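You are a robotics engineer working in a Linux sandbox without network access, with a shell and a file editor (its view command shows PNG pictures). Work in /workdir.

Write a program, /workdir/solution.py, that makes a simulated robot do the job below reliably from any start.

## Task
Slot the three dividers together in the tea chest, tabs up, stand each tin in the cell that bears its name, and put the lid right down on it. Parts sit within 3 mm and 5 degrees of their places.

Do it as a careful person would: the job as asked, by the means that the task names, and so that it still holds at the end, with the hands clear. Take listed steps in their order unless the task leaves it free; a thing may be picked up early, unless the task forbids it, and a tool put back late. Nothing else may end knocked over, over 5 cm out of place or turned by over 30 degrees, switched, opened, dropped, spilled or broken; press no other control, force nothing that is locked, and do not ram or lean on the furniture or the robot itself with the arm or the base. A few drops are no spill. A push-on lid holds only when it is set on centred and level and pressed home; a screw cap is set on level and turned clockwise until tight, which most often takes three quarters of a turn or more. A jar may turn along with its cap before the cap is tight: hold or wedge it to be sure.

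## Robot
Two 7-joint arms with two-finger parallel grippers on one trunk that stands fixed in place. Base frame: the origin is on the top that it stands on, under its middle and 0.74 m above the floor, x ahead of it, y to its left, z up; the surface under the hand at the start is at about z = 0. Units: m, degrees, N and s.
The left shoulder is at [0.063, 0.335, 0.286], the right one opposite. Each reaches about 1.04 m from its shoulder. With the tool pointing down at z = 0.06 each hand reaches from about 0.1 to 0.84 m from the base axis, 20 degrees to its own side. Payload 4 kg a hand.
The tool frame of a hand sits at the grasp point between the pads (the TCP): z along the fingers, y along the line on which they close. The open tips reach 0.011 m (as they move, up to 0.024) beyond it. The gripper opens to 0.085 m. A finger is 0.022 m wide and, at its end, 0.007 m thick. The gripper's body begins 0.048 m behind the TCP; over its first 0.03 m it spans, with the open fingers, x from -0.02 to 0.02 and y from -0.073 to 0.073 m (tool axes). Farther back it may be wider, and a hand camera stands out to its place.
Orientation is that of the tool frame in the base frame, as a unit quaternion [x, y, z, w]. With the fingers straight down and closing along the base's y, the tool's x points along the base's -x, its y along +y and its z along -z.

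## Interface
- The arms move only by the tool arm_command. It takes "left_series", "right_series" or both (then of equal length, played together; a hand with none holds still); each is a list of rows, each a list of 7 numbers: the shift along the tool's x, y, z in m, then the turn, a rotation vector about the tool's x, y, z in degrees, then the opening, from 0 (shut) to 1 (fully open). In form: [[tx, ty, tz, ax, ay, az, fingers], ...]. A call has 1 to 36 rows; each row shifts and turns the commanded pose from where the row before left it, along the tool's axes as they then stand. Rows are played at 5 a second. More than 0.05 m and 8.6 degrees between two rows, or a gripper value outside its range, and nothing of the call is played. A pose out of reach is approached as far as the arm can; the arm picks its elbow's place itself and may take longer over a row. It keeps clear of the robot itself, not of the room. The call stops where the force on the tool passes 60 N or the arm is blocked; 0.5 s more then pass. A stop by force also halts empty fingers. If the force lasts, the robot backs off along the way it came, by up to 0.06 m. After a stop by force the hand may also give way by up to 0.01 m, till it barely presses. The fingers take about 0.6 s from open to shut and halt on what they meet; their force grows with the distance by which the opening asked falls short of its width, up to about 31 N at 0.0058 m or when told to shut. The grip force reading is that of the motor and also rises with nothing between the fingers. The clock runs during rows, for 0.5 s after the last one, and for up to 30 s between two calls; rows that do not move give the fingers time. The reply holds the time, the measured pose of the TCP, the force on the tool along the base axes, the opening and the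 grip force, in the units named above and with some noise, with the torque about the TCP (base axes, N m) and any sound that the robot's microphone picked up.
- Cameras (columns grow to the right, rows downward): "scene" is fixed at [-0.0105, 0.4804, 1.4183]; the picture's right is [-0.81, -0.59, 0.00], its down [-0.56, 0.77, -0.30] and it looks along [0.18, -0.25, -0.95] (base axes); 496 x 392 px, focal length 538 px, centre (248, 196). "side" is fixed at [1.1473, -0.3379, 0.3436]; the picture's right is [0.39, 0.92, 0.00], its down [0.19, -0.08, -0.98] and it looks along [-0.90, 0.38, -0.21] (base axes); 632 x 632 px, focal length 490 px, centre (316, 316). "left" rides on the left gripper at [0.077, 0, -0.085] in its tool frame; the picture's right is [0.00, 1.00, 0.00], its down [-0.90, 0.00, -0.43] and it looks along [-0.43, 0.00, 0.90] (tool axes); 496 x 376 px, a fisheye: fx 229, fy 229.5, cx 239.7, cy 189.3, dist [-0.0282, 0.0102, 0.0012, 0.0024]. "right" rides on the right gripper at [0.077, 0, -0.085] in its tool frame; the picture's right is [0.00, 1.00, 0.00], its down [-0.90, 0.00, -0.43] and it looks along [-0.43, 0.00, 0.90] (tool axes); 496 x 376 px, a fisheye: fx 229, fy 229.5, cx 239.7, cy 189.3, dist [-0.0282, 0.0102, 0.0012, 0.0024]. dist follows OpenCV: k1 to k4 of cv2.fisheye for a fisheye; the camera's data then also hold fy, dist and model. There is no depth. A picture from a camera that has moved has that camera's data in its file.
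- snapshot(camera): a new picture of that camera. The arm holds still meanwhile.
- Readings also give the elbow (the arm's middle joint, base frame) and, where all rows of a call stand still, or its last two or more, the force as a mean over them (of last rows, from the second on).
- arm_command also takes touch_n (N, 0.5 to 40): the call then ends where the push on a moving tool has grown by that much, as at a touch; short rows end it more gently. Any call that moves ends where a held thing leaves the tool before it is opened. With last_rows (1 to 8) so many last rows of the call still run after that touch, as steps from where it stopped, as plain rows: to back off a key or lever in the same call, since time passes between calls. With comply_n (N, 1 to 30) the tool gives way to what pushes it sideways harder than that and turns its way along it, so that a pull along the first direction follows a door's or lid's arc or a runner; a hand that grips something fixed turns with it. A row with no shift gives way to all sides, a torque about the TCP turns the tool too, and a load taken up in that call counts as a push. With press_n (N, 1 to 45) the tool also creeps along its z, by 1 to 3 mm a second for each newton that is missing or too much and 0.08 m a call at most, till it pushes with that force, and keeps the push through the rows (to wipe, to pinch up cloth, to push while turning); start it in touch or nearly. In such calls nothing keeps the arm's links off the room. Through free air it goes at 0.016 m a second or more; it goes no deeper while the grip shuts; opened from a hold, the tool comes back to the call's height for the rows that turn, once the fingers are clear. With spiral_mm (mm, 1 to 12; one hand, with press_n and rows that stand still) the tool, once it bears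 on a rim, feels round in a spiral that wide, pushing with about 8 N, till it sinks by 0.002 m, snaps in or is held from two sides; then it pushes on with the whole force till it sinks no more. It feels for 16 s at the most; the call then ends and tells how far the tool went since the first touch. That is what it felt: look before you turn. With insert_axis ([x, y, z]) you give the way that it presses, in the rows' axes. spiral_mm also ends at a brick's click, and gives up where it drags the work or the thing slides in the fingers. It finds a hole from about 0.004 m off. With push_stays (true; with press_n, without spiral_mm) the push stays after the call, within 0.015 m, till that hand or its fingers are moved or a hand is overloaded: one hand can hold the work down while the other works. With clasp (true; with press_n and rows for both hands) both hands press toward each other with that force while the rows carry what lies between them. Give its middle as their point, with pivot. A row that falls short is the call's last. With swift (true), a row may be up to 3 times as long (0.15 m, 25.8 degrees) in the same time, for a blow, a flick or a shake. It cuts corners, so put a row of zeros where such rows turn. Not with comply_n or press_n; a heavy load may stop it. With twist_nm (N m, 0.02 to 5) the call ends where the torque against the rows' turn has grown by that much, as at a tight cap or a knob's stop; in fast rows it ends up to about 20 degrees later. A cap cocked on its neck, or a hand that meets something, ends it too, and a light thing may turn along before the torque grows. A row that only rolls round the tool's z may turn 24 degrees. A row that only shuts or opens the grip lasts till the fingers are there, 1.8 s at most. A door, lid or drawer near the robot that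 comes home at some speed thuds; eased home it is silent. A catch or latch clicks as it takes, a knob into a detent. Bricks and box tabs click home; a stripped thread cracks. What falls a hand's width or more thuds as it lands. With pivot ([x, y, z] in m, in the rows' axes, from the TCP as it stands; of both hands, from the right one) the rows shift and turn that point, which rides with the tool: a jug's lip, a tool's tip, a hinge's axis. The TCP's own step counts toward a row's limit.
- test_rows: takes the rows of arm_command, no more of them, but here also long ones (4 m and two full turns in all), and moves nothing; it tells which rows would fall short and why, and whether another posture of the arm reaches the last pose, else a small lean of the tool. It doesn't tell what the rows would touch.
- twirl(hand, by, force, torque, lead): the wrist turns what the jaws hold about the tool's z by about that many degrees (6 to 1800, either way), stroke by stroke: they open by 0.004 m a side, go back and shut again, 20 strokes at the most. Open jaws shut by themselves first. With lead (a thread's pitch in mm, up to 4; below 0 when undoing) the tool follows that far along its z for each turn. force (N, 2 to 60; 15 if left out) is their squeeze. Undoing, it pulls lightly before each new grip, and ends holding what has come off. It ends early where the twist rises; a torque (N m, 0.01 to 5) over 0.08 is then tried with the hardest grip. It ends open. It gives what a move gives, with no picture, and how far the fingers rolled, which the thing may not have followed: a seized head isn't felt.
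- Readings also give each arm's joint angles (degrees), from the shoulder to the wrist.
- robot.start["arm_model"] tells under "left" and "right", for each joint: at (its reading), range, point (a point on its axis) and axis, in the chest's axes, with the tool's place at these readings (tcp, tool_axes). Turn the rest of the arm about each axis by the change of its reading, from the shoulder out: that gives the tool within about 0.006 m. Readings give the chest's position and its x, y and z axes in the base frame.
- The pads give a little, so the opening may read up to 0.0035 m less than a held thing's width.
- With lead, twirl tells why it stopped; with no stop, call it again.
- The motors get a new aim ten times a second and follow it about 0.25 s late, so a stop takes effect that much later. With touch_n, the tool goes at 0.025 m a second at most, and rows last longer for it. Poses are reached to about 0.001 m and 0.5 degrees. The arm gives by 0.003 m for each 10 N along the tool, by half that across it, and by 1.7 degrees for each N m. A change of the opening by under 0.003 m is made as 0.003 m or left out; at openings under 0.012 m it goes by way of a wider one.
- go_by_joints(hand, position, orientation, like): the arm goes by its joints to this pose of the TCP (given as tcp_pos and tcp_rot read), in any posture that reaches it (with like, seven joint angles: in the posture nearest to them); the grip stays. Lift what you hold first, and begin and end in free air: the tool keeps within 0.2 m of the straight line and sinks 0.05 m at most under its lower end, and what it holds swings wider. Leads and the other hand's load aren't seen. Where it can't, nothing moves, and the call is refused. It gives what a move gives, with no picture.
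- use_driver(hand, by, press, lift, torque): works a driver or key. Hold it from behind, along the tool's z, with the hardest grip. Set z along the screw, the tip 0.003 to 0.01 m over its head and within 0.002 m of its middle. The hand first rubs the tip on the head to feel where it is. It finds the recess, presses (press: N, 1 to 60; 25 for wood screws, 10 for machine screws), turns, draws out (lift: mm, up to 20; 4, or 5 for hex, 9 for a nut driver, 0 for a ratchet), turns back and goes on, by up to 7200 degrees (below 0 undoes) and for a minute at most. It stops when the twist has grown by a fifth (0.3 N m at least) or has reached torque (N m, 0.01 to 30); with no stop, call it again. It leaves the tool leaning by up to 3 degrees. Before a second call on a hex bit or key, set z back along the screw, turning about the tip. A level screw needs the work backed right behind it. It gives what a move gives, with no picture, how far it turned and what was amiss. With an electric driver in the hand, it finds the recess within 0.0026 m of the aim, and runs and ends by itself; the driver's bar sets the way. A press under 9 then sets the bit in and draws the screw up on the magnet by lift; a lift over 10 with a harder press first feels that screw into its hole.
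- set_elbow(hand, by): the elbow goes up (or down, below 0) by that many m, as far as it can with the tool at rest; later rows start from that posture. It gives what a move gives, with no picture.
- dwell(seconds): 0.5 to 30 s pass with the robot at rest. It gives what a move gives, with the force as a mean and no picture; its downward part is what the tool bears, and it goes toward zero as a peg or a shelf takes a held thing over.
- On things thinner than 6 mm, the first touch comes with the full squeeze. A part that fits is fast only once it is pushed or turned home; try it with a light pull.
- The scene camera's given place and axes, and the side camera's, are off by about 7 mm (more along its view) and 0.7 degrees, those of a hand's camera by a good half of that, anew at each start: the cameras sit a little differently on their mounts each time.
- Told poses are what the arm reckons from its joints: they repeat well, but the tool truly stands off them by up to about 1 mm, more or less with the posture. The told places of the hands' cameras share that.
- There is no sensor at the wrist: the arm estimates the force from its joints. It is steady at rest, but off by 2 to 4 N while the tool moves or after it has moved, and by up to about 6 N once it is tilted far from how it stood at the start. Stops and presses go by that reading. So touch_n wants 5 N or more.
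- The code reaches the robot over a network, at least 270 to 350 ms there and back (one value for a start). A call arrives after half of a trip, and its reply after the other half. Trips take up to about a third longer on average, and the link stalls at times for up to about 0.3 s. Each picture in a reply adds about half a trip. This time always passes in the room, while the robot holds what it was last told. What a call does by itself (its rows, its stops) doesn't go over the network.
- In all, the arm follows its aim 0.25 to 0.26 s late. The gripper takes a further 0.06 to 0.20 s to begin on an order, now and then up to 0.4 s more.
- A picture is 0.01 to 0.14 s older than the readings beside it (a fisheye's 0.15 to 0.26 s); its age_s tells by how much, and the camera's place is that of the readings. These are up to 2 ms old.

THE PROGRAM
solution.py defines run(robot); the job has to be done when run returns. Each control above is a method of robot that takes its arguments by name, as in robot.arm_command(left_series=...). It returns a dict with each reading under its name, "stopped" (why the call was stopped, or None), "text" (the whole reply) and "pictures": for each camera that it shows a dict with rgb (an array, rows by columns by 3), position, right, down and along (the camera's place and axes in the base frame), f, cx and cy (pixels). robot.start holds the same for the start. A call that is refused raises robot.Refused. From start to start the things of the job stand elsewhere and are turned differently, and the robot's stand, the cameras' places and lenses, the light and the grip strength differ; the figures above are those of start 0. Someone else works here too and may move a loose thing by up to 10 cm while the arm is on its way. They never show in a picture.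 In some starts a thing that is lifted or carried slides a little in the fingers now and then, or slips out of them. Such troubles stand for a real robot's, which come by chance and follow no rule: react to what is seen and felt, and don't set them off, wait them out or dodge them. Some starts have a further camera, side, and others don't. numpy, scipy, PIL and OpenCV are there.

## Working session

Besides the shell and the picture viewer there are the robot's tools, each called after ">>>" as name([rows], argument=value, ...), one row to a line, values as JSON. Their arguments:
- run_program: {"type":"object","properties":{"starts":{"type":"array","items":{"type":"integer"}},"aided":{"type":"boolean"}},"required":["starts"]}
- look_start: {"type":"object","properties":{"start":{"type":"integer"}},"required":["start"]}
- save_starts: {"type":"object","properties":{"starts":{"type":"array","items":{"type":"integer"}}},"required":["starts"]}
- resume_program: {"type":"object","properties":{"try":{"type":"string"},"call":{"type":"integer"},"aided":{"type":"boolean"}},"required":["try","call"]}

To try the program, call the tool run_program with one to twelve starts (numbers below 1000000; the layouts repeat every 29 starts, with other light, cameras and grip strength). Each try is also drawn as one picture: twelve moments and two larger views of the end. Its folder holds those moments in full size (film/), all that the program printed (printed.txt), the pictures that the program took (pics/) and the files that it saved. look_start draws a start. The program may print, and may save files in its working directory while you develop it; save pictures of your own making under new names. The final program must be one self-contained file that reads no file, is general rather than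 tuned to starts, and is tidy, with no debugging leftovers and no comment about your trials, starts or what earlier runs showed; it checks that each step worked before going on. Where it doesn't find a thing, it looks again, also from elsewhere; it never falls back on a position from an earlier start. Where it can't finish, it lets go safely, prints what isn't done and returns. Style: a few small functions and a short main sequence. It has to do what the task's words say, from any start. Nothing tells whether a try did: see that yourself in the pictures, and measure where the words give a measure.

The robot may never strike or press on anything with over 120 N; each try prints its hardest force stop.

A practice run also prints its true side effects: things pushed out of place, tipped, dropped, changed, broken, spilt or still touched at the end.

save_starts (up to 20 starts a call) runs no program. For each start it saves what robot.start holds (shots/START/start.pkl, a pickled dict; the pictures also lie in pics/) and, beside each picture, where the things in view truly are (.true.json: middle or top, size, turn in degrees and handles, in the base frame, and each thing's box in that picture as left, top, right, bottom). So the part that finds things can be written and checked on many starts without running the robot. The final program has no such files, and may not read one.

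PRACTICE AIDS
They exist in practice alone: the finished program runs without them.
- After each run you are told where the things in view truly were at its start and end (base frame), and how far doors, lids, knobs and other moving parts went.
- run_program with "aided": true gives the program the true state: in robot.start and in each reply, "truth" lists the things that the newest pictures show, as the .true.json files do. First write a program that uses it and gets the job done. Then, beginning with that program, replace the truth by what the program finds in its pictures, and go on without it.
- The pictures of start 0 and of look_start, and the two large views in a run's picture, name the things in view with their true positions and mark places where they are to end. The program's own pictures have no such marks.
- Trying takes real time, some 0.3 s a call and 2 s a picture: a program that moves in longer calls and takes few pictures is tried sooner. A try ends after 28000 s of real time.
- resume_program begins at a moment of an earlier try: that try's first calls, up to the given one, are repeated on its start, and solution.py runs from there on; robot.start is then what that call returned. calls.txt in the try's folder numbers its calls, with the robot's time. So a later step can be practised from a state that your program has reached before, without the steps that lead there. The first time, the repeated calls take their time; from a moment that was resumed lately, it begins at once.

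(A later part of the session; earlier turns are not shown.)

```bash
cd /workdir; cat src/a_geometry.py src/d_arms.py; cat src/z_debug.py
```

```text
"""Slot the dividers into the tea chest, stand the tins in their cells and put the lid on.

Every thing is modelled as a few painted boxes. It is found by its colours in the hands' pictures and
measured by fitting its edges. Each part is then picked up, lined up over its home, lowered till it is
felt to stand, and looked at again; one that is moved or slips away is sought and taken afresh.
The job itself is at the end of the file. Lengths are in mm, angles in degrees; a pose is a 4 x 4 matrix.
"""
from collections import namedtuple
from contextlib import suppress
from copy import copy
from functools import cached_property, lru_cache
from itertools import product

import cv2
import numpy as np
from numpy.linalg import inv, norm
from scipy.signal import fftconvolve
from scipy.spatial.transform import Rotation


class Trouble(Exception):
    """A step did not work."""


class Blocked(Trouble):
    """A hand has no way to get there."""


class Lost(Trouble):
    """A part is not where it should be."""


# ---------------------------------------------------------------- poses

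def pose(shift=(0, 0, 0), turn=(0, 0, 0)):
    matrix = np.eye(4)
    matrix[:3, :3] = Rotation.from_rotvec(np.array(turn, float), degrees=True).as_matrix()
    matrix[:3, 3] = shift
    return matrix


def upright(x=0, y=0, z=0, yaw=0):
    return pose((x, y, z), (0, 0, yaw))


def raised(place, by):
    return upright(z=by) @ place


def drawn_back(tool, by):
    return tool @ pose((0, 0, -by))


def levelled(place):
    """The pose set flat on the table."""
    return upright(*place[:2, 3], 0, np.degrees(np.arctan2(place[1, 0], place[0, 0])))


def laying_down(place):
    """The least turn that lays a pose on one of its sides."""
    side = max([*place[:3, :3].T, *-place[:3, :3].T], key=lambda axis: axis[2])
    return pose(turn=Rotation.align_vectors([(0, 0, 1)], [side])[0].as_rotvec(degrees=True))


def turned(place, turn, centre):
    return pose(centre) @ turn @ pose(-centre) @ place


def pointing_down(x, y, z, yaw, lean=0):
    """A tool pose; the camera stands out toward yaw, and the wrist leans that way."""
    return upright(x, y, z, yaw) @ pose(turn=(180, 0, 0)) @ pose(turn=(0, -lean, 0))


def step(start, end):
    """Shift and turn from one pose to another, in the axes of the first."""
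    change = inv(start) @ end
    return np.r_[change[:3, 3], Rotation.from_matrix(change[:3, :3]).as_rotvec(degrees=True)]


def near(start, end, mm, degrees):
    change = step(start, end)
    return norm(change[:3]) <= mm and norm(change[3:]) <= degrees


def carry(place, points):
    """The points as placed by a pose, or by each of several poses."""
    if place.ndim == 3:
        return points @ place[:, :3, :3].transpose(0, 2, 1) + place[:, None, :3, 3]
    return points @ place[:3, :3].T + place[:3, 3]


def unit(vectors):
    return vectors / (norm(vectors, axis=-1, keepdims=True) + 1e-12)


def dot(a, b):
    return (a * b).sum(-1)


def wrap(angle):
    return (angle + 180) % 360 - 180


# ---------------------------------------------------------------- the arms

UPPER_ARM, FOREARM, WRIST = 420.8, 314.3, 309.5    # the wrist lies that far behind the TCP
CLEAR = 100                                        # above everything that stands on the table
HOVER = 55                                         # how far from a grip the hand stops to look
# Balls (x, y, z, radius) that cover the hand and its camera, and rods (end, end, radius) that cover the trunk.
BALLS = np.array([(0, 0, -5, 30), (0, 42, -55, 28), (0, -42, -55, 28), (80, 0, -93, 30), (0, 0, -95, 44),
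                  *((0, 0, z, 48) for z in (-150, -205, -260, -310))], float)
TRUNK = [((0, 0, 0), (0, 0, 10), 60), ((-110, 0, 105), (45, 0, 105), 36), ((0, 0, 130), (-100, 0, 580), 30)]


def gap_to_rods(points, radii, rods):
    """For each set of balls, its least distance from the rods."""
    starts, ends, thick = (np.array(column, float) for column in zip(*rods))
    offsets, spans = points[..., None, :] - starts, ends - starts
    along = np.clip(dot(offsets, spans) / (dot(spans, spans) + 1e-9), 0, 1)
    return ((norm(offsets - along[..., None] * spans, axis=-1) - thick).min(-1) - radii).min(-1)


def eased(rows):
    """Shares of a way that needs so many rows at full pace, with a gentle start and end."""
    count = int(rows) + 3
    pace = np.minimum(np.minimum(np.arange(count) + 0.5, np.arange(count)[::-1] + 0.5) / 2, 1)
    return np.cumsum(pace) / pace.sum()


def line(start, goal, pace=30):
    change = step(start, goal)
    return [start @ pose(share * change[:3], share * change[3:])
            for share in eased(max(norm(change[:3]) / pace, norm(change[3:]) / min(pace / 2, 7)))]


class Hand:
    def __init__(self, robot, side):
        self.robot, self.side, self.reading = robot, side, robot.start
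        foot = np.multiply(robot.start["arm_model"][side]["point"][0], (1, 1, 0))
        self.shoulder = 1000 * (foot + robot.start["chest position"])
        self.sign = np.sign(self.shoulder[1])
        self.rest = pointing_down(400, 500 * self.sign, 270, 25 * self.sign)
        self.rest_angles = self.posture(self.rest[None])[2][0]
        self.pose, self.opening, self.mount = self.told(), 85, np.eye(4)
        self.other = self.load = self.grip = self.load_picture = self.calibrated = None

    def read(self, name):
        return np.array(self.reading[f"{self.side}_{name}"])

    @property
    def width(self):
        return 1000 * self.read("width")

    @property
    def berth(self):
        """Where the hand waits: at its resting pose, or with a load as far below that as is safe."""
        if self.load is None:
            return self.rest
        return raised(self.rest, CLEAR - carry(self.rest, self.load_points())[:, 2].min())

    @property
    def parked(self):
        return near(self.pose, self.rest, 8, 3) or near(self.pose, self.berth, 8, 3)

    def told(self):
        return pose(1000 * self.read("tcp_pos"), Rotation.from_quat(self.read("tcp_rot")).as_rotvec(degrees=True))

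    def posture(self, tools):
        """Elbow, wrist and joint angles for each tool pose, with the elbow on top."""
        def corner(a, b, opposite):
            return np.arccos(np.clip((a * a + b * b - opposite ** 2) / (2 * a * b), -1, 1))

        wrist = tools[:, :3, 3] - WRIST * tools[:, :3, 2]
        (x, y, z), far = (wrist - self.shoulder).T, norm(wrist - self.shoulder, axis=1)
        heading, tilt = np.arctan2(y, x), np.arccos(z / far) - corner(UPPER_ARM, far, FOREARM)
        bend = np.pi - corner(UPPER_ARM, FOREARM, far)
        elbow = self.shoulder + Rotation.from_euler("ZY", np.c_[heading, tilt]).apply([0, 0, UPPER_ARM])
        forearm = Rotation.from_euler("ZY", np.c_[heading, tilt + bend])
        twist, nod, roll = (forearm.inv() * Rotation.from_matrix(tools[:, :3, :3])).as_euler("ZYZ").T
        angles = np.c_[-self.sign * heading, tilt, 0 * tilt, bend, self.sign * twist, nod, self.sign * (roll - np.pi)]
        return elbow, wrist, wrap(np.degrees(angles))

    def rods(self):
        """Rods that cover this arm as it stands, with its load; the first is its pillar."""
        elbow, balls = 1000 * self.read("elbow"), carry(self.pose, BALLS[:, :3])
        rods = [(self.shoulder * (1, 1, 0), self.shoulder, 48), (self.shoulder, elbow, 55), (elbow, balls[-1], 50),
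                *zip(balls, balls, BALLS[:, 3])]
        if self.load:
            ends = np.array([(side * (self.load.high.max() - 20), 0, 25) for side in (1, -1)])
            rods.append((*carry(self.load.pose, ends), 25))
        return rods

    def room(self, tools, load=None):
        """How much room each tool pose leaves the joints, the arm and a load (points): 0 is none, 1 is plenty."""
        elbow, wrist, angles = self.posture(tools)
        far, balls = norm(wrist - self.shoulder, axis=1), carry(tools, BALLS[:, :3])
        links = np.stack([self.shoulder + share * (elbow - self.shoulder) for share in (0.5, 0.75, 1)]
                         + [elbow + share * (wrist - elbow) for share in (0.33, 0.66)], 1)
        beside = TRUNK + self.other.rods()
        around = beside + self.rods()[:1]
        rooms = [(far - 243) / 25, (734 - far) / 40, (115 - abs(angles[:, 4])) / 30, (angles[:, 5] - 8) / 10,
                 (115 - angles[:, 5]) / 10, (172 - abs(angles[:, 6])) / 40, (wrist[:, 0] + 100) / 50,
                 (gap_to_rods(balls, BALLS[:, 3], around) - 5) / 35, (gap_to_rods(links, 50, beside) - 10) / 60,
                 (gap_to_rods(balls, BALLS[:, 3], self.other.rods()[1:]) - 30) / 50,
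                 ((balls[:, 3:, 2] - BALLS[3:, 3]).min(1) - 50) / (CLEAR - 50)]
        if load is not None:
            rooms.append(gap_to_rods(carry(tools, load), 0, around) / 20)
        return np.min(rooms, axis=0).clip(max=1)

    def polar(self, tool):
        """A tool pose as the wrist's range and heading, the TCP's height, and the hand's yaw from there and tilt."""
        x, y, _ = tool[:3, 3] - WRIST * tool[:3, 2] - self.shoulder
        heading, yaw = np.degrees(np.arctan2([y, tool[0, 1]], [x, -tool[1, 1]]))
        tilt = step(pointing_down(0, 0, 0, yaw), tool)[3:]
        return np.r_[np.hypot(x, y), heading, tool[2, 3], wrap(yaw - heading), tilt]

    def arc(self, start, goal, bulge, shares):
        """Tool poses on a swing about the shoulder, on which the wrist never winds up."""
        tools, first, last = [], self.polar(start), self.polar(goal)
        for share in shares:
            far, heading, height, yaw, *tilt = first + share * (last - first)
            tool = pointing_down(0, 0, height, heading + yaw) @ pose(turn=tilt)
            outward = upright(yaw=heading)[:2, 0] * (far + bulge * np.sin(np.pi * share))
            tool[:2, 3] = self.shoulder[:2] + outward + WRIST * tool[:2, 2]
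            tools.append(tool)
        return np.array(tools)

    def way(self, start, goal, load=None):
        """The room on the best way over everything from start to goal, and its (start, goal, bulge)."""
        points = np.array([(0, 0, TIP + 6)]) if load is None else load
        ends = [raised(end, max(0, CLEAR - carry(end, points)[:, 2].min())) for end in (start, goal)]
        best = -np.inf, None
        for bulge in (0, 60, -60, 130, 200):
            rooms = self.room(self.arc(*ends, bulge, np.linspace(0, 1, 17)), load)
            room = rooms[1:-1].min()
            if room > best[0]:
                best = room, (*ends, bulge)
            if room >= rooms[[0, -1]].min():
                break
        return best

    def follow(self, tools, **options):
        """Play rows through the poses. Returns whether the last one was reached."""
        for first in range(0, len(tools), 36):
            batch, before = [self.pose, *tools[first:first + 36]], self.told()
            rows = [[*map(float, step(a, b) / (1000, 1000, 1000, 1, 1, 1)), self.opening / 85]
                    for a, b in zip(batch, batch[1:])]
            self.reading = self.other.reading = self.robot.arm_command(**{self.side + "_series": rows}, **options)
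            reached = self.pose @ inv(before) @ self.told()
            arrived = not self.reading["stopped"] and near(reached, batch[-1], 6, 2.5)
            self.pose = batch[-1] if arrived else reached
            self.check()
            self.other.check()
            if not arrived:
                return False
        return True

    def check(self):
        """Notice when the hand has been pushed away, or has lost its load."""
        if not near(self.pose, self.told(), 6, 3):
            self.pose = self.told()
        if self.load and self.width < self.grip.width / 2:
            part, self.load = self.load, None
            raise part.lose("slipped out of the fingers")

    def move(self, goal, pace=30, **options):
        return self.follow(line(self.pose, goal, pace) + [goal], **options)

    def lift(self, by):
        return self.move(raised(self.pose, by), pace=12)

    def set_opening(self, opening):
        self.opening = opening
        self.follow([self.pose] * 2)

    def grasp(self, place, grip):
        """Close in along the fingers and grip a part that lies at the place; where that fails, draw back."""
        tool, opening = place @ grip.tool, self.opening
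        if self.move(drawn_back(tool, 35)) and not self.move(tool, pace=4, touch_n=8):
            self.move(drawn_back(self.pose, finger_reach(grip.width) - finger_reach(opening)))
        if (inv(tool) @ self.pose)[2, 3] > -10:
            self.set_opening(0)
            if abs(self.width - grip.width) < 4:
                return True
            self.set_opening(opening)
        self.move(drawn_back(self.pose, HOVER), pace=12)
        return False

    def hold(self, part, grip):
        self.load, self.grip = part, grip
        part.put(part.pose, self)

    def let_go(self):
        self.load = None
        self.set_opening(min(85, self.grip.width + 9))

    def load_points(self):
        return None if self.load is None else carry(self.load.local, self.load.edges(25)[0])

    def travel(self, goal):
        """Go up, over everything and down to the goal."""
        room, (start, end, bulge) = self.way(self.pose, goal, self.load_points())
        trial = self.arc(start, end, bulge, np.linspace(0, 1, 21))
        steps = np.array([step(a, b) for a, b in zip(trial, trial[1:])])
        rows = 20 * max(norm(steps[:, :3], axis=1).max() / 40, norm(steps[:, 3:], axis=1).max() / 7.5)
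        tools = [] if near(self.pose, start, 0.1, 1) else line(self.pose, start, 15)
        tools += list(self.arc(start, end, bulge, eased(rows)))
        tools += [] if near(end, goal, 0.1, 1) else line(end, goal, 15)
        if room < -0.2 or not self.follow(tools + [goal]):
            raise Blocked(f"the {self.side} hand did not get through")

    def reset(self):
        """Go by the joints to the resting pose, in the posture from which all ways are planned."""
        self.reading = self.robot.go_by_joints(
            hand=self.side, position=(self.rest[:3, 3] / 1000).tolist(), like=self.rest_angles.tolist(),
            orientation=Rotation.from_matrix(self.rest[:3, :3]).as_quat().tolist())
        self.pose = self.told()
        self.check()

    def room_to_park(self):
        return -np.inf if self.parked else self.way(self.pose, self.berth, self.load_points())[0]

    def park(self):
        if not self.parked:
            if self.other.room_to_park() > self.room_to_park() + 0.2:
                self.other.park()
            try:
                self.travel(self.berth)
            except Blocked:
                self.lift(max(0, 200 - self.pose[2, 3]))
        if not self.parked or abs(self.read("joint angles") - self.rest_angles).max() > 40:
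            self.reset()
        if not self.load and self.opening < 85:
            self.set_opening(85)

    def look(self):
        picture = Picture(self.robot.snapshot(camera=self.side)["pictures"][self.side], self)
        self.pose = picture.tool
        return picture


def best_option(options, hopes, merit):
    """The option of the greatest merit; hopes are upper bounds of the merits, which have to be above 0."""
    best, most = None, 0
    for i in np.argsort(-np.asarray(hopes), kind="stable"):
        if hopes[i] <= most + 0.01:
            break
        value = min(hopes[i], merit(*options[i]))
        if value > most:
            best, most = options[i], value
    if best is None:
        raise Blocked("there is no room for the hands")
    return best


def hand_gap(tool, opening, things):
    """Least distance of a hand from the things; none where it would be in the table."""
    points = carry(tool, gripper(min(85, opening), tool).edges(6)[0])
    return gaps_to(things, points, 30).min() * (points[:, 2].min() > -1)


def choose_grip(hands, part, grips, goals, others):
    """The hand and the grip with the most room for taking the part to one of the goals; upright hands are preferred."""
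    options, hopes, tools = [], [], np.array([grip.tool for grip in grips]).reshape(-1, 4, 4)
    ease = 1 - np.degrees(np.arccos(-(part.pose @ tools)[:, 2, 2].clip(-1, 1))) / 100
    misses = sum(norm((part.pose @ tools)[:, :3, 3] - spot, axis=1) < 12 for spot in part.missed_at)
    worth = ease * (ease > 0.35) * [grip.worth for grip in grips] * 0.2 ** misses * (misses < 2)
    for hand, goal in product(hands, goals if grips else []):
        rooms = [hand.room(raised(place @ tools, up)) for place in (part.pose, goal) for up in (0, CLEAR)]
        options += [(hand, grip, goal, share) for grip, share in zip(grips, worth)]
        hopes += list(np.min(rooms, axis=0) * worth)

    def merit(hand, grip, goal, share):
        start, end, load = part.pose @ grip.tool, goal @ grip.tool, carry(inv(grip.tool), part.edges(25)[0])
        hover = drawn_back(start, HOVER)
        gap = min(hand_gap(start, grip.width + 16, others + [part]), hand_gap(start, grip.width, others),
                  hand_gap(hover, grip.width + 16, others + [part]), hand_gap(end, grip.width + 8, others))
        if gap < 0.5:
            return 0
        return share * min((gap - 0.5) / 4, hand.way(hand.pose, hover)[0], hand.way(start, end, load)[0])

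    return best_option(options, hopes, merit)[:2]


def choose_goal(hand, goals, others):
    """The goal at which the hand that holds the part has the most room."""
    tools = np.array(goals) @ inv(hand.load.local)
    return goals[np.minimum(hand.room(tools), [hand_gap(tool, hand.width + 8, others) / 4 for tool in tools]).argmax()]


def choose_meeting(giver, goals, others):
    """Where a hand holds its part out, and the grip by which the other hand takes it from there to one of the goals."""
    part, taker, load = giver.load, giver.other, giver.load_points()
    places = np.array([upright(x, y * giver.sign, 230, 90 * giver.sign + off) @ pose(turn=(0, lean, 0))
                       @ pointing_down(0, 0, 0, turn) for x, y, off, lean, turn
                       in product((480, 400), (40, -40), range(-40, 41, 20), (15, 30, 45, 60, 70), range(0, 360, 20))])
    rooms, options, hopes = giver.room(places, load), [], []
    places, rooms = places[rooms > 0.2], rooms[rooms > 0.2]
    for grip in part.grips:
        tools = places @ part.local @ grip.tool
        apart = giver.sign * (drawn_back(places, WRIST) - drawn_back(tools, WRIST))[:, 1, 3]
        hope = np.min([rooms, taker.room(tools), (apart - 250) / 120, (0.1 - tools[:, 2, 2]) / 0.7], axis=0)
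        options.append((places[hope.argmax()], grip))
        hopes.append(min(hope.max(), taker.room(np.array(goals) @ grip.tool).max()))

    def merit(place, grip):
        tool, stand_off = part.pose @ grip.tool, drawn_back(place @ part.local @ grip.tool, 2 * HOVER)
        return min((hand_gap(tool, grip.width + 24, [gripper(giver.width + 9, giver.pose)]) - 2) / 12,
                   max(hand_gap(goal @ grip.tool, grip.width + 8, others) - 0.5 for goal in goals) / 4,
                   giver.way(giver.pose, place, load)[0], taker.way(taker.pose, stand_off)[0])

    return best_option(options, hopes, merit)


def choose_drag(hands, part, others):
    """The hand, its pose on a low spot of the part, and the shift that leaves the part the most room."""
    points, middle = carry(part.pose, part.inside[0]), part.inside[0].mean(0)
    shifts = [upright(yaw=bearing)[:3, 0] * length for bearing, length in product(range(0, 360, 30), (15, 30, 50))]

    def overlap(shift):
        return np.mean(gaps_to(others, points + shift, 1) == 0)

    worths = [gaps_to(others, (points + shift) * (1, 1, 0) + (0, 0, 15), 50).mean() / 50
              * all(overlap(share * shift) < overlap(0) + 0.02 for share in (0.3, 0.6, 1)) for shift in shifts]
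    options, spots = [], carry(part.pose, middle + 0.6 * (part.inside[0][:15] - middle))
    for hand, spot, yaw in product(hands, spots, range(0, 360, 45)):
        top = heights([part], spot[None])[0]
        tools = np.array([pointing_down(*(spot + shift)[:2], top + TIP, yaw) for shift in (0, *shifts)])
        rooms = hand.room(tools) * (top > 0) / (1 + top / 40 + norm(spot - points.mean(0)) / 200)
        options += [(hand, tools[0], *option) for option in zip(shifts, np.minimum(rooms[0], rooms[1:]) * worths)]
    return best_option(options, [option[3] for option in options], lambda hand, tool, shift, worth: worth * min(
        hand_gap(pose(share * shift) @ tool, 0, others) / 6 for share in (0, 0.5, 1)))[:3]


def choose_spot(hand, others):
    """A tool pose in which the held part rests on bare table: flat on a side if it can, else as it hangs."""
    hanging, load, opening, options = pointing_down(0, 0, 0, 0), hand.load_points(), min(85, hand.width + 9), []
    flat = laying_down(hanging @ hand.load.local) @ hanging
    if (flat @ hand.load.local)[2, 2] < (0.5 if hand.grip.width < 10 else -0.5):
        flat = flat @ pose(turn=(20, 0, 0))    # a part on its head, or a divider on its end, is to fall over
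    for attitude, worth in (flat, 1), (hanging, 0.2):
        height = 1 - (np.vstack([load, gripper(opening, None).edges(6)[0]]) @ attitude[2, :3]).min()
        options += [(upright(x, y * hand.sign, height, yaw) @ attitude, worth)
                    for x, y, yaw in product(range(200, 481, 40), range(-120, 321, 40), range(0, 360, 45))]
    tools, worths = map(np.array, zip(*options))
    return best_option(options, hand.room(tools) * worths, lambda tool, worth: worth * min(
        hand_gap(tool, opening, others) / 30, gaps_to(others, carry(tool, load), 70).min() / 70))[0]


def eye_at(target, bearing, slope, distance):
    return carry(upright(*target, bearing) @ pose(turn=(0, -slope, 0)), np.array([distance, 0, 0]))


def choose_view(hand, target, views, distance):
    """A tool pose from which the hand sees the target; views maps (bearing, slope) to their worth."""
    options = []
    for ((bearing, slope), worth), turn, lean in product(views.items(), range(0, 360, 20), (0, 15, 30)):
        tool = upright(yaw=bearing) @ pose(turn=(0, lean, 0)) @ pointing_down(0, 0, 0, turn)
        tool[:3, 3] = eye_at(target, bearing, slope, distance) - carry(tool, CAMERA_IN_TOOL[:3, 3])
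        sight = unit(carry(inv(tool @ CAMERA_IN_TOOL), target))
        if -0.42 < sight[1] < -0.05 and sight[2] > 0.8 and tool[2, 3] > CLEAR + TIP:
            options.append((tool, worth * sight[2]))
    tools, worths = map(np.array, zip(*options))
    return best_option(options, hand.room(tools) * worths, lambda tool, worth: worth * hand.way(hand.pose, tool)[0])[0]




# ================================================================ DEBUG (practice builds only)
import pickle, time, traceback
np.set_printoptions(precision=2, suppress=True, linewidth=200)
_stdout = print
def print(*a, loud=False, **k):
    with open('log.txt', 'a') as f: _stdout(*a, file=f)
    if loud or (len(a) and (isinstance(a[0], Exception) or str(a[0]).startswith('not done'))): _stdout('#%d t%.0f' % (DBG['n'], DBG['t']), *a)
DBG = dict(n=0, bench=None, log=[], truth={}, t=0)
def _v(T): return None if T is None else step(np.eye(4), T)
def _state():
    b = DBG['bench']
    hold = lambda h: None if h is None else getattr(h, 'name', None) or h.side
    return dict(things={t.name: (hold(t.holder), None if t.local is None else t.local.copy()) for t in (b.chest, b.stand, *b.parts)},
                hands={h.side: (h.pose.copy(), h.mount.copy(), float(h.width), h.load and h.load.name, dict((k, v) for k, v in h.reading.items() if k not in ('pictures', 'truth', 'arm_model'))) for h in b.hands},
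                extra=dict(lost={p.name: p.lost_at for p in b.parts}, grips={h.side: h.grip and (h.grip.tool, h.grip.width) for h in b.hands}))
class _Robot:
    def __init__(s, robot): s.r = robot; s.start = robot.start; s.Refused = robot.Refused
    def __getattr__(s, name):
        def call(**kw):
            DBG['n'] += 1
            r = getattr(s.r, name)(**kw)
            DBG['t'] = r.get('t', DBG['t'])
            for t in r.get('truth') or []: DBG['truth'][t['name']] = t
            if name == 'snapshot':
                p = dict(r['pictures'][kw['camera']]); p['rgb'] = cv2.imencode('.png', np.asarray(p['rgb']))[1]
                with open('log.pkl', 'ab') as f: pickle.dump(dict(n=DBG['n'], cam=kw['camera'], shot=p, truth=r.get('truth'), **_state()), f)
                print(f"#{DBG['n']} snap {kw['camera']}")
            else:
                k = kw.get('hand') or ('left' if 'left_series' in kw else 'right')
                ex = [l for l in r['text'].split('\n') if not l.startswith(('t:', 'stops so far', 'left_', 'right_', 'chest', k + ' joints allow'))]
                print(f"#{DBG['n']} t{r['t']:.0f} {k[0].upper()} {name[:3]} {len(kw.get(k + '_series', []))}", np.round(1e3 * np.array(r[k + '_tcp_pos']), 1), 'F', r[k + '_contact_force'],
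                      'w%.1f' % (1e3 * r[k + '_width']), 'q', np.round(r[k + '_joint angles']).astype(int), {a: b for a, b in kw.items() if a.endswith('_n')} or '', ('!! ' + ' '.join(ex)[:230]) if ex else '')
            return r
        return call
def _wrap(owner, name, after):
    f = owner[name] if isinstance(owner, dict) else getattr(owner, name)
    def g(*a, **k):
        t0 = time.process_time()
        try: r = f(*a, **k)
        except Trouble as e:
            if not getattr(e, 'told', 0): print('   TROUBLE in', name, e); e.told = 1
            raise
        m = after(r, *a, **k)
        if m: print('   ', name, *m, '(%.1fs)' % (time.process_time() - t0))
        return r
    if isinstance(owner, dict): owner[name] = g
    else: setattr(owner, name, g)
def _tr(thing):
    t = DBG['truth'].get({'chest': 'tea chest', 'stand': 'divider stand', 'lid': 'tea chest lid'}.get(thing.name, thing.name))
    return '' if t is None else 'true %s z%s yaw %s tilt %s' % (np.round(1e3 * np.array(t['centre'][:2])), round(1e3 * t['foot_top_z'][0]), t['yaw'], t['tilt'])
_init = Bench.__init__
def _init2(s, robot): _init(s, robot); DBG['bench'] = s
Bench.__init__ = _init2
_wrap(Bench, 'measure', lambda r, b, t, p, span=15, *a, **k: span != 25 and (t.name, '%.2f' % r, _v(t.pose), _tr(t)))
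_wrap(Bench, 'measure_any_way', lambda r, b, t, p: _caller() == 'confirm' and (t.name, '%.2f' % r, _v(t.pose), _tr(t)))
_wrap(Bench, 'find', lambda r, b, t, *a, **k: (t.name, _v(t.pose), _tr(t)))
_wrap(Bench, 'calibrate', lambda r, b, h: (h.side, _v(h.mount), _v(b.chest.pose), _tr(b.chest)))
_wrap(Bench, 'measure_load', lambda r, b, h, *a, **k: (h.load.name, '%.2f' % r, 'in hand', _v(inv(h.grip.tool) @ inv(h.load.local)), _tr(h.load)))
_wrap(globals(), 'choose_grip', lambda r, hands, part, *a: (part.name, r[0].side, r[1].width, r[0].polar(part.pose @ r[1].tool)))
_wrap(globals(), 'choose_meeting', lambda r, g, *a: (g.polar(r[0]), g.other.polar(r[0] @ g.load.local @ r[1].tool)))
_wrap(globals(), 'choose_drag', lambda r, hands, part, *a: (part.name, r[0].side, r[1][:3, 3], r[2]))
_caller = lambda: __import__('sys')._getframe(3).f_code.co_name
_wrap(globals(), 'is_seated', lambda r, b, p: (p.name, r, min((step(g, p.pose) for g in goals_of(b, p)), key=norm), _tr(p)))
def _rel(p):
    t, c = DBG['truth'].get(p.name), DBG['truth'].get('tea chest')
    if not t or not c: return ''
    P = lambda t: upright(t['centre'][0] * 1e3, t['centre'][1] * 1e3, 0, t['yaw'])
    return 'true', (inv(P(c) @ p.home) @ P(t))[:2, 3], (t['yaw'] - c['yaw'] + 45) % 90 - 45
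_wrap(globals(), 'read_name', lambda r, pic, p, o: (p.name, r, (inv(p.home) @ p.local)[:2, 3], '%.1f' % ((np.degrees(np.arctan2(p.local[1, 0], p.local[0, 0])) + 45) % 90 - 45), *_rel(p)))
_wrap(globals(), 'sameness', lambda r, *a: ('%.2f' % r,))
def _loc(r, pics, p, o, spot, home):
    c = carry(p.pose, (p.low.min(0) + p.high.max(0)) / 2)
    return p.name, np.array(r), 'spot', spot[:3, 3], 'centre', c, 'up', p.pose[:3, 2], 'x', p.pose[:3, 0], _tr(p)
_wrap(globals(), 'locate', _loc)
_wrap(Evidence, 'of', lambda r, e, t, *a: _caller() == 'leave' and (t.name, 'EVIDENCE %.2f' % r.mean(), len(r)))
_wrap(globals(), 'fit', lambda r, p, g, *a, **k: _caller() not in ('measure', 'measure_load', 'weigh') and (g[0].name, '%.2f' % r, _v(g[0].pose), _tr(g[0])))
for _n in 'centre', 'pick_up', 'set_in', 'leave', 'hand_over', 'put_down', 'drag': _wrap(globals(), _n, lambda r, *a, **k: ('done',))
_run = run
def run(robot):
    try: _run(_Robot(robot))
    except Exception: print(traceback.format_exc()[-900:], loud=True)
```

```bash
cd /workdir; ls runs/024_start120 runs/024_start120/pics | head -100; head -80 runs/024_start120/calls.txt; cat dev/lib.py dev/t_find.py dev/build.sh dev/ed.py dev/score.py
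```

```text
runs/024_start120:
calls.txt
film
film.png
pics
printed.txt
solution.py

runs/024_start120/pics:
000_left.json
000_left.png
000_right.json
000_right.png
000_scene.json
000_scene.png
000_side.json
000_side.png
006_left.json
006_left.png
009_left.json
009_left.png
011_left.json
011_left.png
015_right.json
015_right.png
018_right.json
018_right.png
020_right.json
020_right.png
025_left.json
025_left.png
027_left.json
027_left.png
030_left.json
030_left.png
032_left.json
032_left.png
037_right.json
037_right.png
039_right.json
039_right.png
042_right.json
042_right.png
044_right.json
044_right.png
048_left.json
048_left.png
051_left.json
051_left.png
055_left.json
055_left.png
061_left.json
061_left.png
066_left.json
066_left.png
072_left.json
072_left.png
077_left.json
077_left.png
082_left.json
082_left.png
086_left.json
086_left.png
092_left.json
092_left.png
097_left.json
097_left.png
101_left.json
101_left.png
106_left.json
106_left.png
112_left.json
112_left.png
118_right.json
118_right.png
122_right.json
122_right.png
126_right.json
126_right.png
128_left.json
128_left.png
130_right.json
130_right.png
135_right.json
135_right.png
136_left.json
136_left.png
141_right.json
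141_right.png
151_right.json
151_right.png
157_left.json
157_left.png
162_left.json
162_left.png
165_left.json
165_left.png
171_left.json
171_left.png
175_left.json
1 8.5 s go_by_joints
2 16.4 s go_by_joints
3 19.3 s arm_command
4 19.7 s snapshot
5 24.2 s arm_command
6 24.5 s snapshot
7 27.9 s arm_command
8 28.2 s snapshot
9 32.0 s arm_command
10 35.0 s arm_command
11 35.3 s snapshot
12 39.9 s arm_command
13 40.2 s snapshot
14 43.5 s arm_command
15 43.8 s snapshot
16 47.6 s arm_command
17 61.0 s arm_command
18 61.3 s snapshot
19 65.7 s arm_command
20 66.0 s snapshot
21 69.8 s arm_command
22 70.0 s snapshot
23 72.2 s arm_command
24 72.5 s snapshot
25 80.3 s arm_command
26 85.9 s arm_command
27 86.2 s snapshot
28 90.5 s arm_command
29 90.8 s snapshot
30 94.6 s arm_command
31 94.9 s snapshot
32 97.1 s arm_command
33 97.4 s snapshot
34 127.2 s arm_command
35 131.1 s arm_command
36 131.4 s snapshot
37 135.7 s arm_command
38 136.0 s snapshot
39 142.9 s arm_command
40 150.4 s arm_command
41 150.7 s snapshot
42 156.5 s arm_command
43 159.7 s arm_command
44 161.3 s arm_command
45 161.6 s snapshot
46 164.0 s arm_command
47 172.1 s arm_command
48 173.3 s arm_command
49 173.6 s snapshot
50 181.4 s arm_command
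51 184.8 s arm_command
52 186.2 s arm_command
53 188.6 s arm_command
54 188.9 s snapshot
55 197.4 s arm_command
56 199.2 s arm_command
57 206.6 s arm_command
58 207.0 s snapshot
59 212.4 s arm_command
60 215.6 s arm_command
61 217.2 s arm_command
62 217.5 s snapshot
63 219.9 s arm_command
64 225.8 s arm_command
65 226.1 s snapshot
66 233.8 s arm_command
67 237.2 s arm_command
68 238.6 s arm_command
69 241.0 s arm_command
70 241.3 s snapshot
71 247.4 s arm_command
72 249.2 s arm_command
73 256.9 s arm_command
74 257.1 s snapshot
75 262.0 s arm_command
76 265.2 s arm_command
77 266.6 s arm_command
78 267.1 s snapshot
79 269.4 s arm_command
80 277.5 s arm_command
import sys,pickle,time,glob
sys.path.insert(0,'/workdir/dev')
for f in sorted(glob.glob('/workdir/src/[a-y]_*.py')): exec(compile(open(f).read(),f,'exec'))
from tab import truth
np.set_printoptions(precision=2,suppress=True,linewidth=170)
class Far: width=85; pose=upright(0,0,5000); load=None
class FakeHand:
    def __init__(s,width=85): s.width=width; s.mount=np.eye(4); s.pose=None; s.other=Far
class FakeRobot:
    def __init__(s,n): s.start=pickle.load(open(f'/workdir/shots/{n}/start.pkl','rb'))
def make():
    T=dict(chest=Thing('tea chest',chest_boxes(),symmetric=False),stand=Thing('divider stand',stand_boxes(),symmetric=False))
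    T.update(zip(['twin','long','middle',*CELLS,'lid'],make_parts())); T['lid'].name='tea chest lid'
    for n,y in(('long',-45),('twin',0),('middle',45)): T[n].holder=T['stand']; T[n].local=upright(0,y,6)
    return T
def true_pose(t):
    return upright(t['centre'][0]*1e3,t['centre'][1]*1e3,t['foot_top_z'][0]*1e3,t['yaw']+(90 if 'stand' in t['name'] else 0))
def show(pic,group,others=(),sc=2):
    im=(np.clip(pic.light*.55,0,1)**(1/2.2)*255).astype(np.uint8)[...,::-1]; im=cv2.resize(im,None,fx=sc,fy=sc,interpolation=cv2.INTER_CUBIC)
    D=lambda P,c:[cv2.circle(im,tuple(np.round((p+.5)*sc-.5).astype(int).tolist()),1,c,-1) for p in P if abs(p).max()<1e4]
    if group:
        P,n,c=outline(pic,list(group),list(others))
        if len(P):
            q,ok=find_edges(pic,P,n,c,2,group[0].faintest_edge); px=pic.project(P); good=ok&(norm(q-px,axis=1)<.8)
            D(px[good],(0,255,0)); D(px[~good],(0,0,255))
    return im
from resume import load
MODEL=pickle.load(open('/workdir/shots/0/start.pkl','rb'))['arm_model']
class LogRobot:
    def __init__(s,e): s.start=dict(e['hands']['left'][4],arm_model=MODEL)
def restore(e,b=None,things=True):
    b=b or Bench(LogRobot(e)); by={t.name:t for t in (b.chest,b.stand,*b.parts)}; by.update({h.side:h for h in b.hands})
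    if things:
        for n,(h,l) in e['things'].items(): by[n].holder=by.get(h); by[n].local=l
    for h in b.hands:
        h.pose,h.mount,w,ld,h.reading=e['hands'][h.side]; h.load=by.get(ld); h.opening=0 if ld else min(85,w); h.grip=Grip(inv(h.load.local),w,1) if ld else None
    return b,by
def picture(e,b):
    by={h.side:h for h in b.hands}
    for h in b.hands: h.pose,_,w,ld,h.reading=e['hands'][h.side]
    shot=dict(e['shot'],rgb=cv2.imdecode(e['shot']['rgb'],cv2.IMREAD_UNCHANGED))
    p=Picture(shot,by.get(e['cam']))
    if p.hand: p.hand.pose=p.tool
    return p
NAME={'chest':'tea chest','stand':'divider stand','lid':'tea chest lid'}
def truths(L):
    T={}
    for e in L.values():
        for t in e['truth'] or []: T[t['name']]=t
    return T
exec(open('/workdir/dev/lib.py').read())
class Close(Exception): pass
def la(s,spot): raise Close(spot)
Bench.look_at=la
def setup(run):
    L=load(run.split('/')[-1]); A=[e for e in L.values() if e['cam']!='scene']; T=truths(dict(enumerate(A[:6]))); b,by=restore(A[0])
    pics=[picture(e,b) for e in A[:6]]
    cal=next(e for e in A[6:] if all(abs(e['hands'][s][1]-np.eye(4)).sum()>0 for s in ('left','right')))
    for h in b.hands: h.mount=cal['hands'][h.side][1]
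    return b,pics,T
if __name__=='__main__':
  for run in [r for a in sys.argv[1:] for r in sorted(glob.glob('/workdir/runs/%s*'%a))]:
    b,pics,T=setup(run); out=[]; t0=time.time()
    for t in (b.chest,b.parts[-1],b.stand,*sorted(b.parts[3:-1],key=lambda t:"break" in t.name)):
        P=true_pose(T[NAME.get(t.name,t.name)]); m=''
        try: b.find(t,pics)
        except Close: m='?'
        d=step(P,t.pose) if t.pose is not None else np.ones(6)*999; a=(d[5]+90)%180-90 if len(t.flips)>1 else d[5]
        if m or norm(d[:2])>4 or abs(a)>3: out.append('%s%s %.0f %.0f'%(t.name[:5],m,norm(d[:2]),a))
        if norm(d[:2])>30: t.put(P)
    print(run[-8:],' | '.join(out),'%.0fs'%(time.time()-t0),flush=True)
#!/bin/sh
cd /workdir
if [ "$1" = final ]; then cat src/[a-y]_*.py > solution.py; else cat src/[a-z]_*.py > solution.py; fi
if [ "$1" = drop ]; then echo "TIPPED, KINDS = $2, '$3'" >> solution.py; cat dev/drop.py >> solution.py; sed -i "s/for _ in range(20):/for _ in range(${4:-4}):/" solution.py; fi
python -c "import ast;ast.parse(open('solution.py').read())" && wc -l solution.py
def sub(f,a,b,n=1):
    s=open('/workdir/src/'+f).read(); assert s.count(a)>=1,(f,a); assert n!=1 or s.count(a)==1,(f,a,s.count(a)); open('/workdir/src/'+f,'w').write(s.replace(a,b))
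def span(f,a,z,b):
    s=open('/workdir/src/'+f).read(); i=s.index(a); j=s.index(z,i) if z else len(s); open('/workdir/src/'+f,'w').write(s[:i]+b+s[j:])
exec(open('/workdir/dev/lib.py').read())
A=[]
for run in [r for a in sys.argv[1:] for r in sorted(glob.glob('/workdir/runs/%s*'%a))]:
    L=load(run.split('/')[-1]); last={}
    for e in L.values():
        T={t['name']:t for t in e['truth'] or []}
        for n,t in T.items():
            if 'tea chest' in T: last[n]=(t,T['tea chest'])
    out=[]
    for p in make_parts():
        t,c=last[NAME.get(p.name,p.name)]; d=step(p.home,inv(true_pose(c))@true_pose(t)); C=true_pose(c); off=(inv(C@p.home)@true_pose(t))[:3,3]; a=(t['yaw']-c['yaw']+45)%90-45
        out.append('%4.1f/%+d'%(norm(off[:2]),a)+('' if abs(off[2])<1.5 else ' Z%.0f'%off[2])); A.append((*off,a,p.kind=='tin'))
    print(run[-11:],' '.join(out),flush=True)
A=np.array(A); t=A[A[:,4]>0]; t=t[abs(t[:,2])<2]; print('tins rms',t[:,:2].std(0),'mean',t[:,:2].mean(0),np.percentile(norm(t[:,:2],axis=1),[50,90,100]))
```

View /workdir/runs/024_start120/film.png

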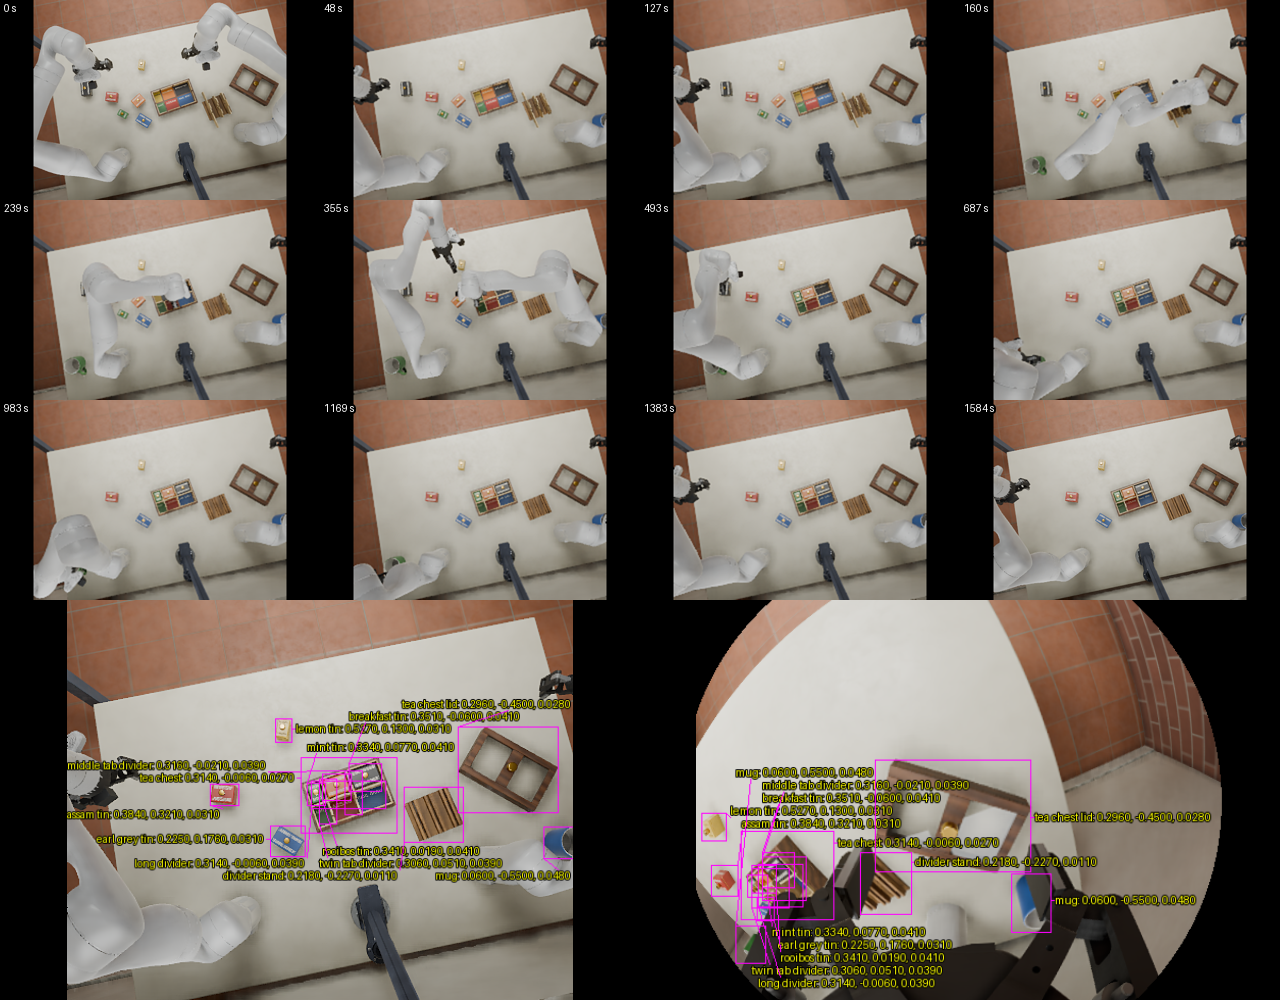

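```bash
cd /workdir; python - <<'E'
import cv2,numpy as np,glob
fs=sorted(glob.glob('runs/024_start120/pics/*.png'))
fs=[f for f in fs if not '/000_' in f][:6]
ims=[cv2.imread(f) for f in fs]
cv2.imwrite('pics/m.png',np.vstack([np.hstack(ims[:3]),np.hstack(ims[3:])]))
E
cat runs/024_start120/pics/006_left.json; cat dev/resume.py
```

```text
{"position": [0.2623, 0.6362, 0.3544], "right": [0.9844, -0.1761, 0.0084], "down": [-0.1627, -0.8894, 0.4272], "along": [-0.0677, -0.4219, -0.9041], "f": 229.0, "cx": 239.7, "cy": 189.3, "fy": 229.5, "dist": [-0.0282, 0.0102, 0.0012, 0.0024], "model": "fisheye", "age_s": 0.225}"""resume.py RUN N EXPERIMENT.py : practice build that restores the bench as it was just before snapshot N"""
import sys,pickle,base64,glob
def load(run):
    f=open(sorted(glob.glob(f'/workdir/runs/{run}*/log.pkl'),key=len)[0],'rb'); L={}
    while True:
        try: e=pickle.load(f); L[e['n']]=e
        except EOFError: return L
if __name__=='__main__':
    e=load(sys.argv[1])[int(sys.argv[2])]
    st=dict(extra=e.get('extra'),things=e['things'],hands=e['hands'],model=pickle.load(open('/workdir/shots/0/start.pkl','rb'))['arm_model'],n=e['n']-1)
    src=''.join(open(f).read() for f in sorted(glob.glob('/workdir/src/[a-z]_*.py')))
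    src+=f'''
import base64
_ST=pickle.loads(base64.b64decode({base64.b64encode(pickle.dumps(st))!r}))
def _restore(robot):
    robot.start=dict(_ST['hands']['left'][4],**robot.start); robot.start['arm_model']=_ST['model']; DBG['n']=_ST['n']
    b=Bench(robot); by={{t.name:t for t in (b.chest,b.stand,*b.parts)}}; by.update({{h.side:h for h in b.hands}})
    for n,(h,l) in _ST['things'].items(): by[n].holder=by.get(h); by[n].local=l
    for h in b.hands:
        h.pose,h.mount,w,load,h.reading=_ST['hands'][h.side]; h.load=by.get(load); h.opening=0 if load else min(85,w); h.calibrated=True
        if load:
            g=_ST['extra']['grips'][h.side] if _ST['extra'] else (inv(h.load.local),w)
            h.grip=min([*h.load.grips,*h.load.rough_grips],key=lambda k:abs(k.tool-g[0]).sum()+abs(k.width-g[1]))
    for n,v in (_ST['extra'] or dict(lost={{}}))['lost'].items(): by[n].lost_at=v
    return b,by
def _run(robot):
    experiment(*_restore(robot))
'''+open(sys.argv[3]).read()
    open('/workdir/solution.py','w').write(src); print('resume at call',e['n']-1)
```

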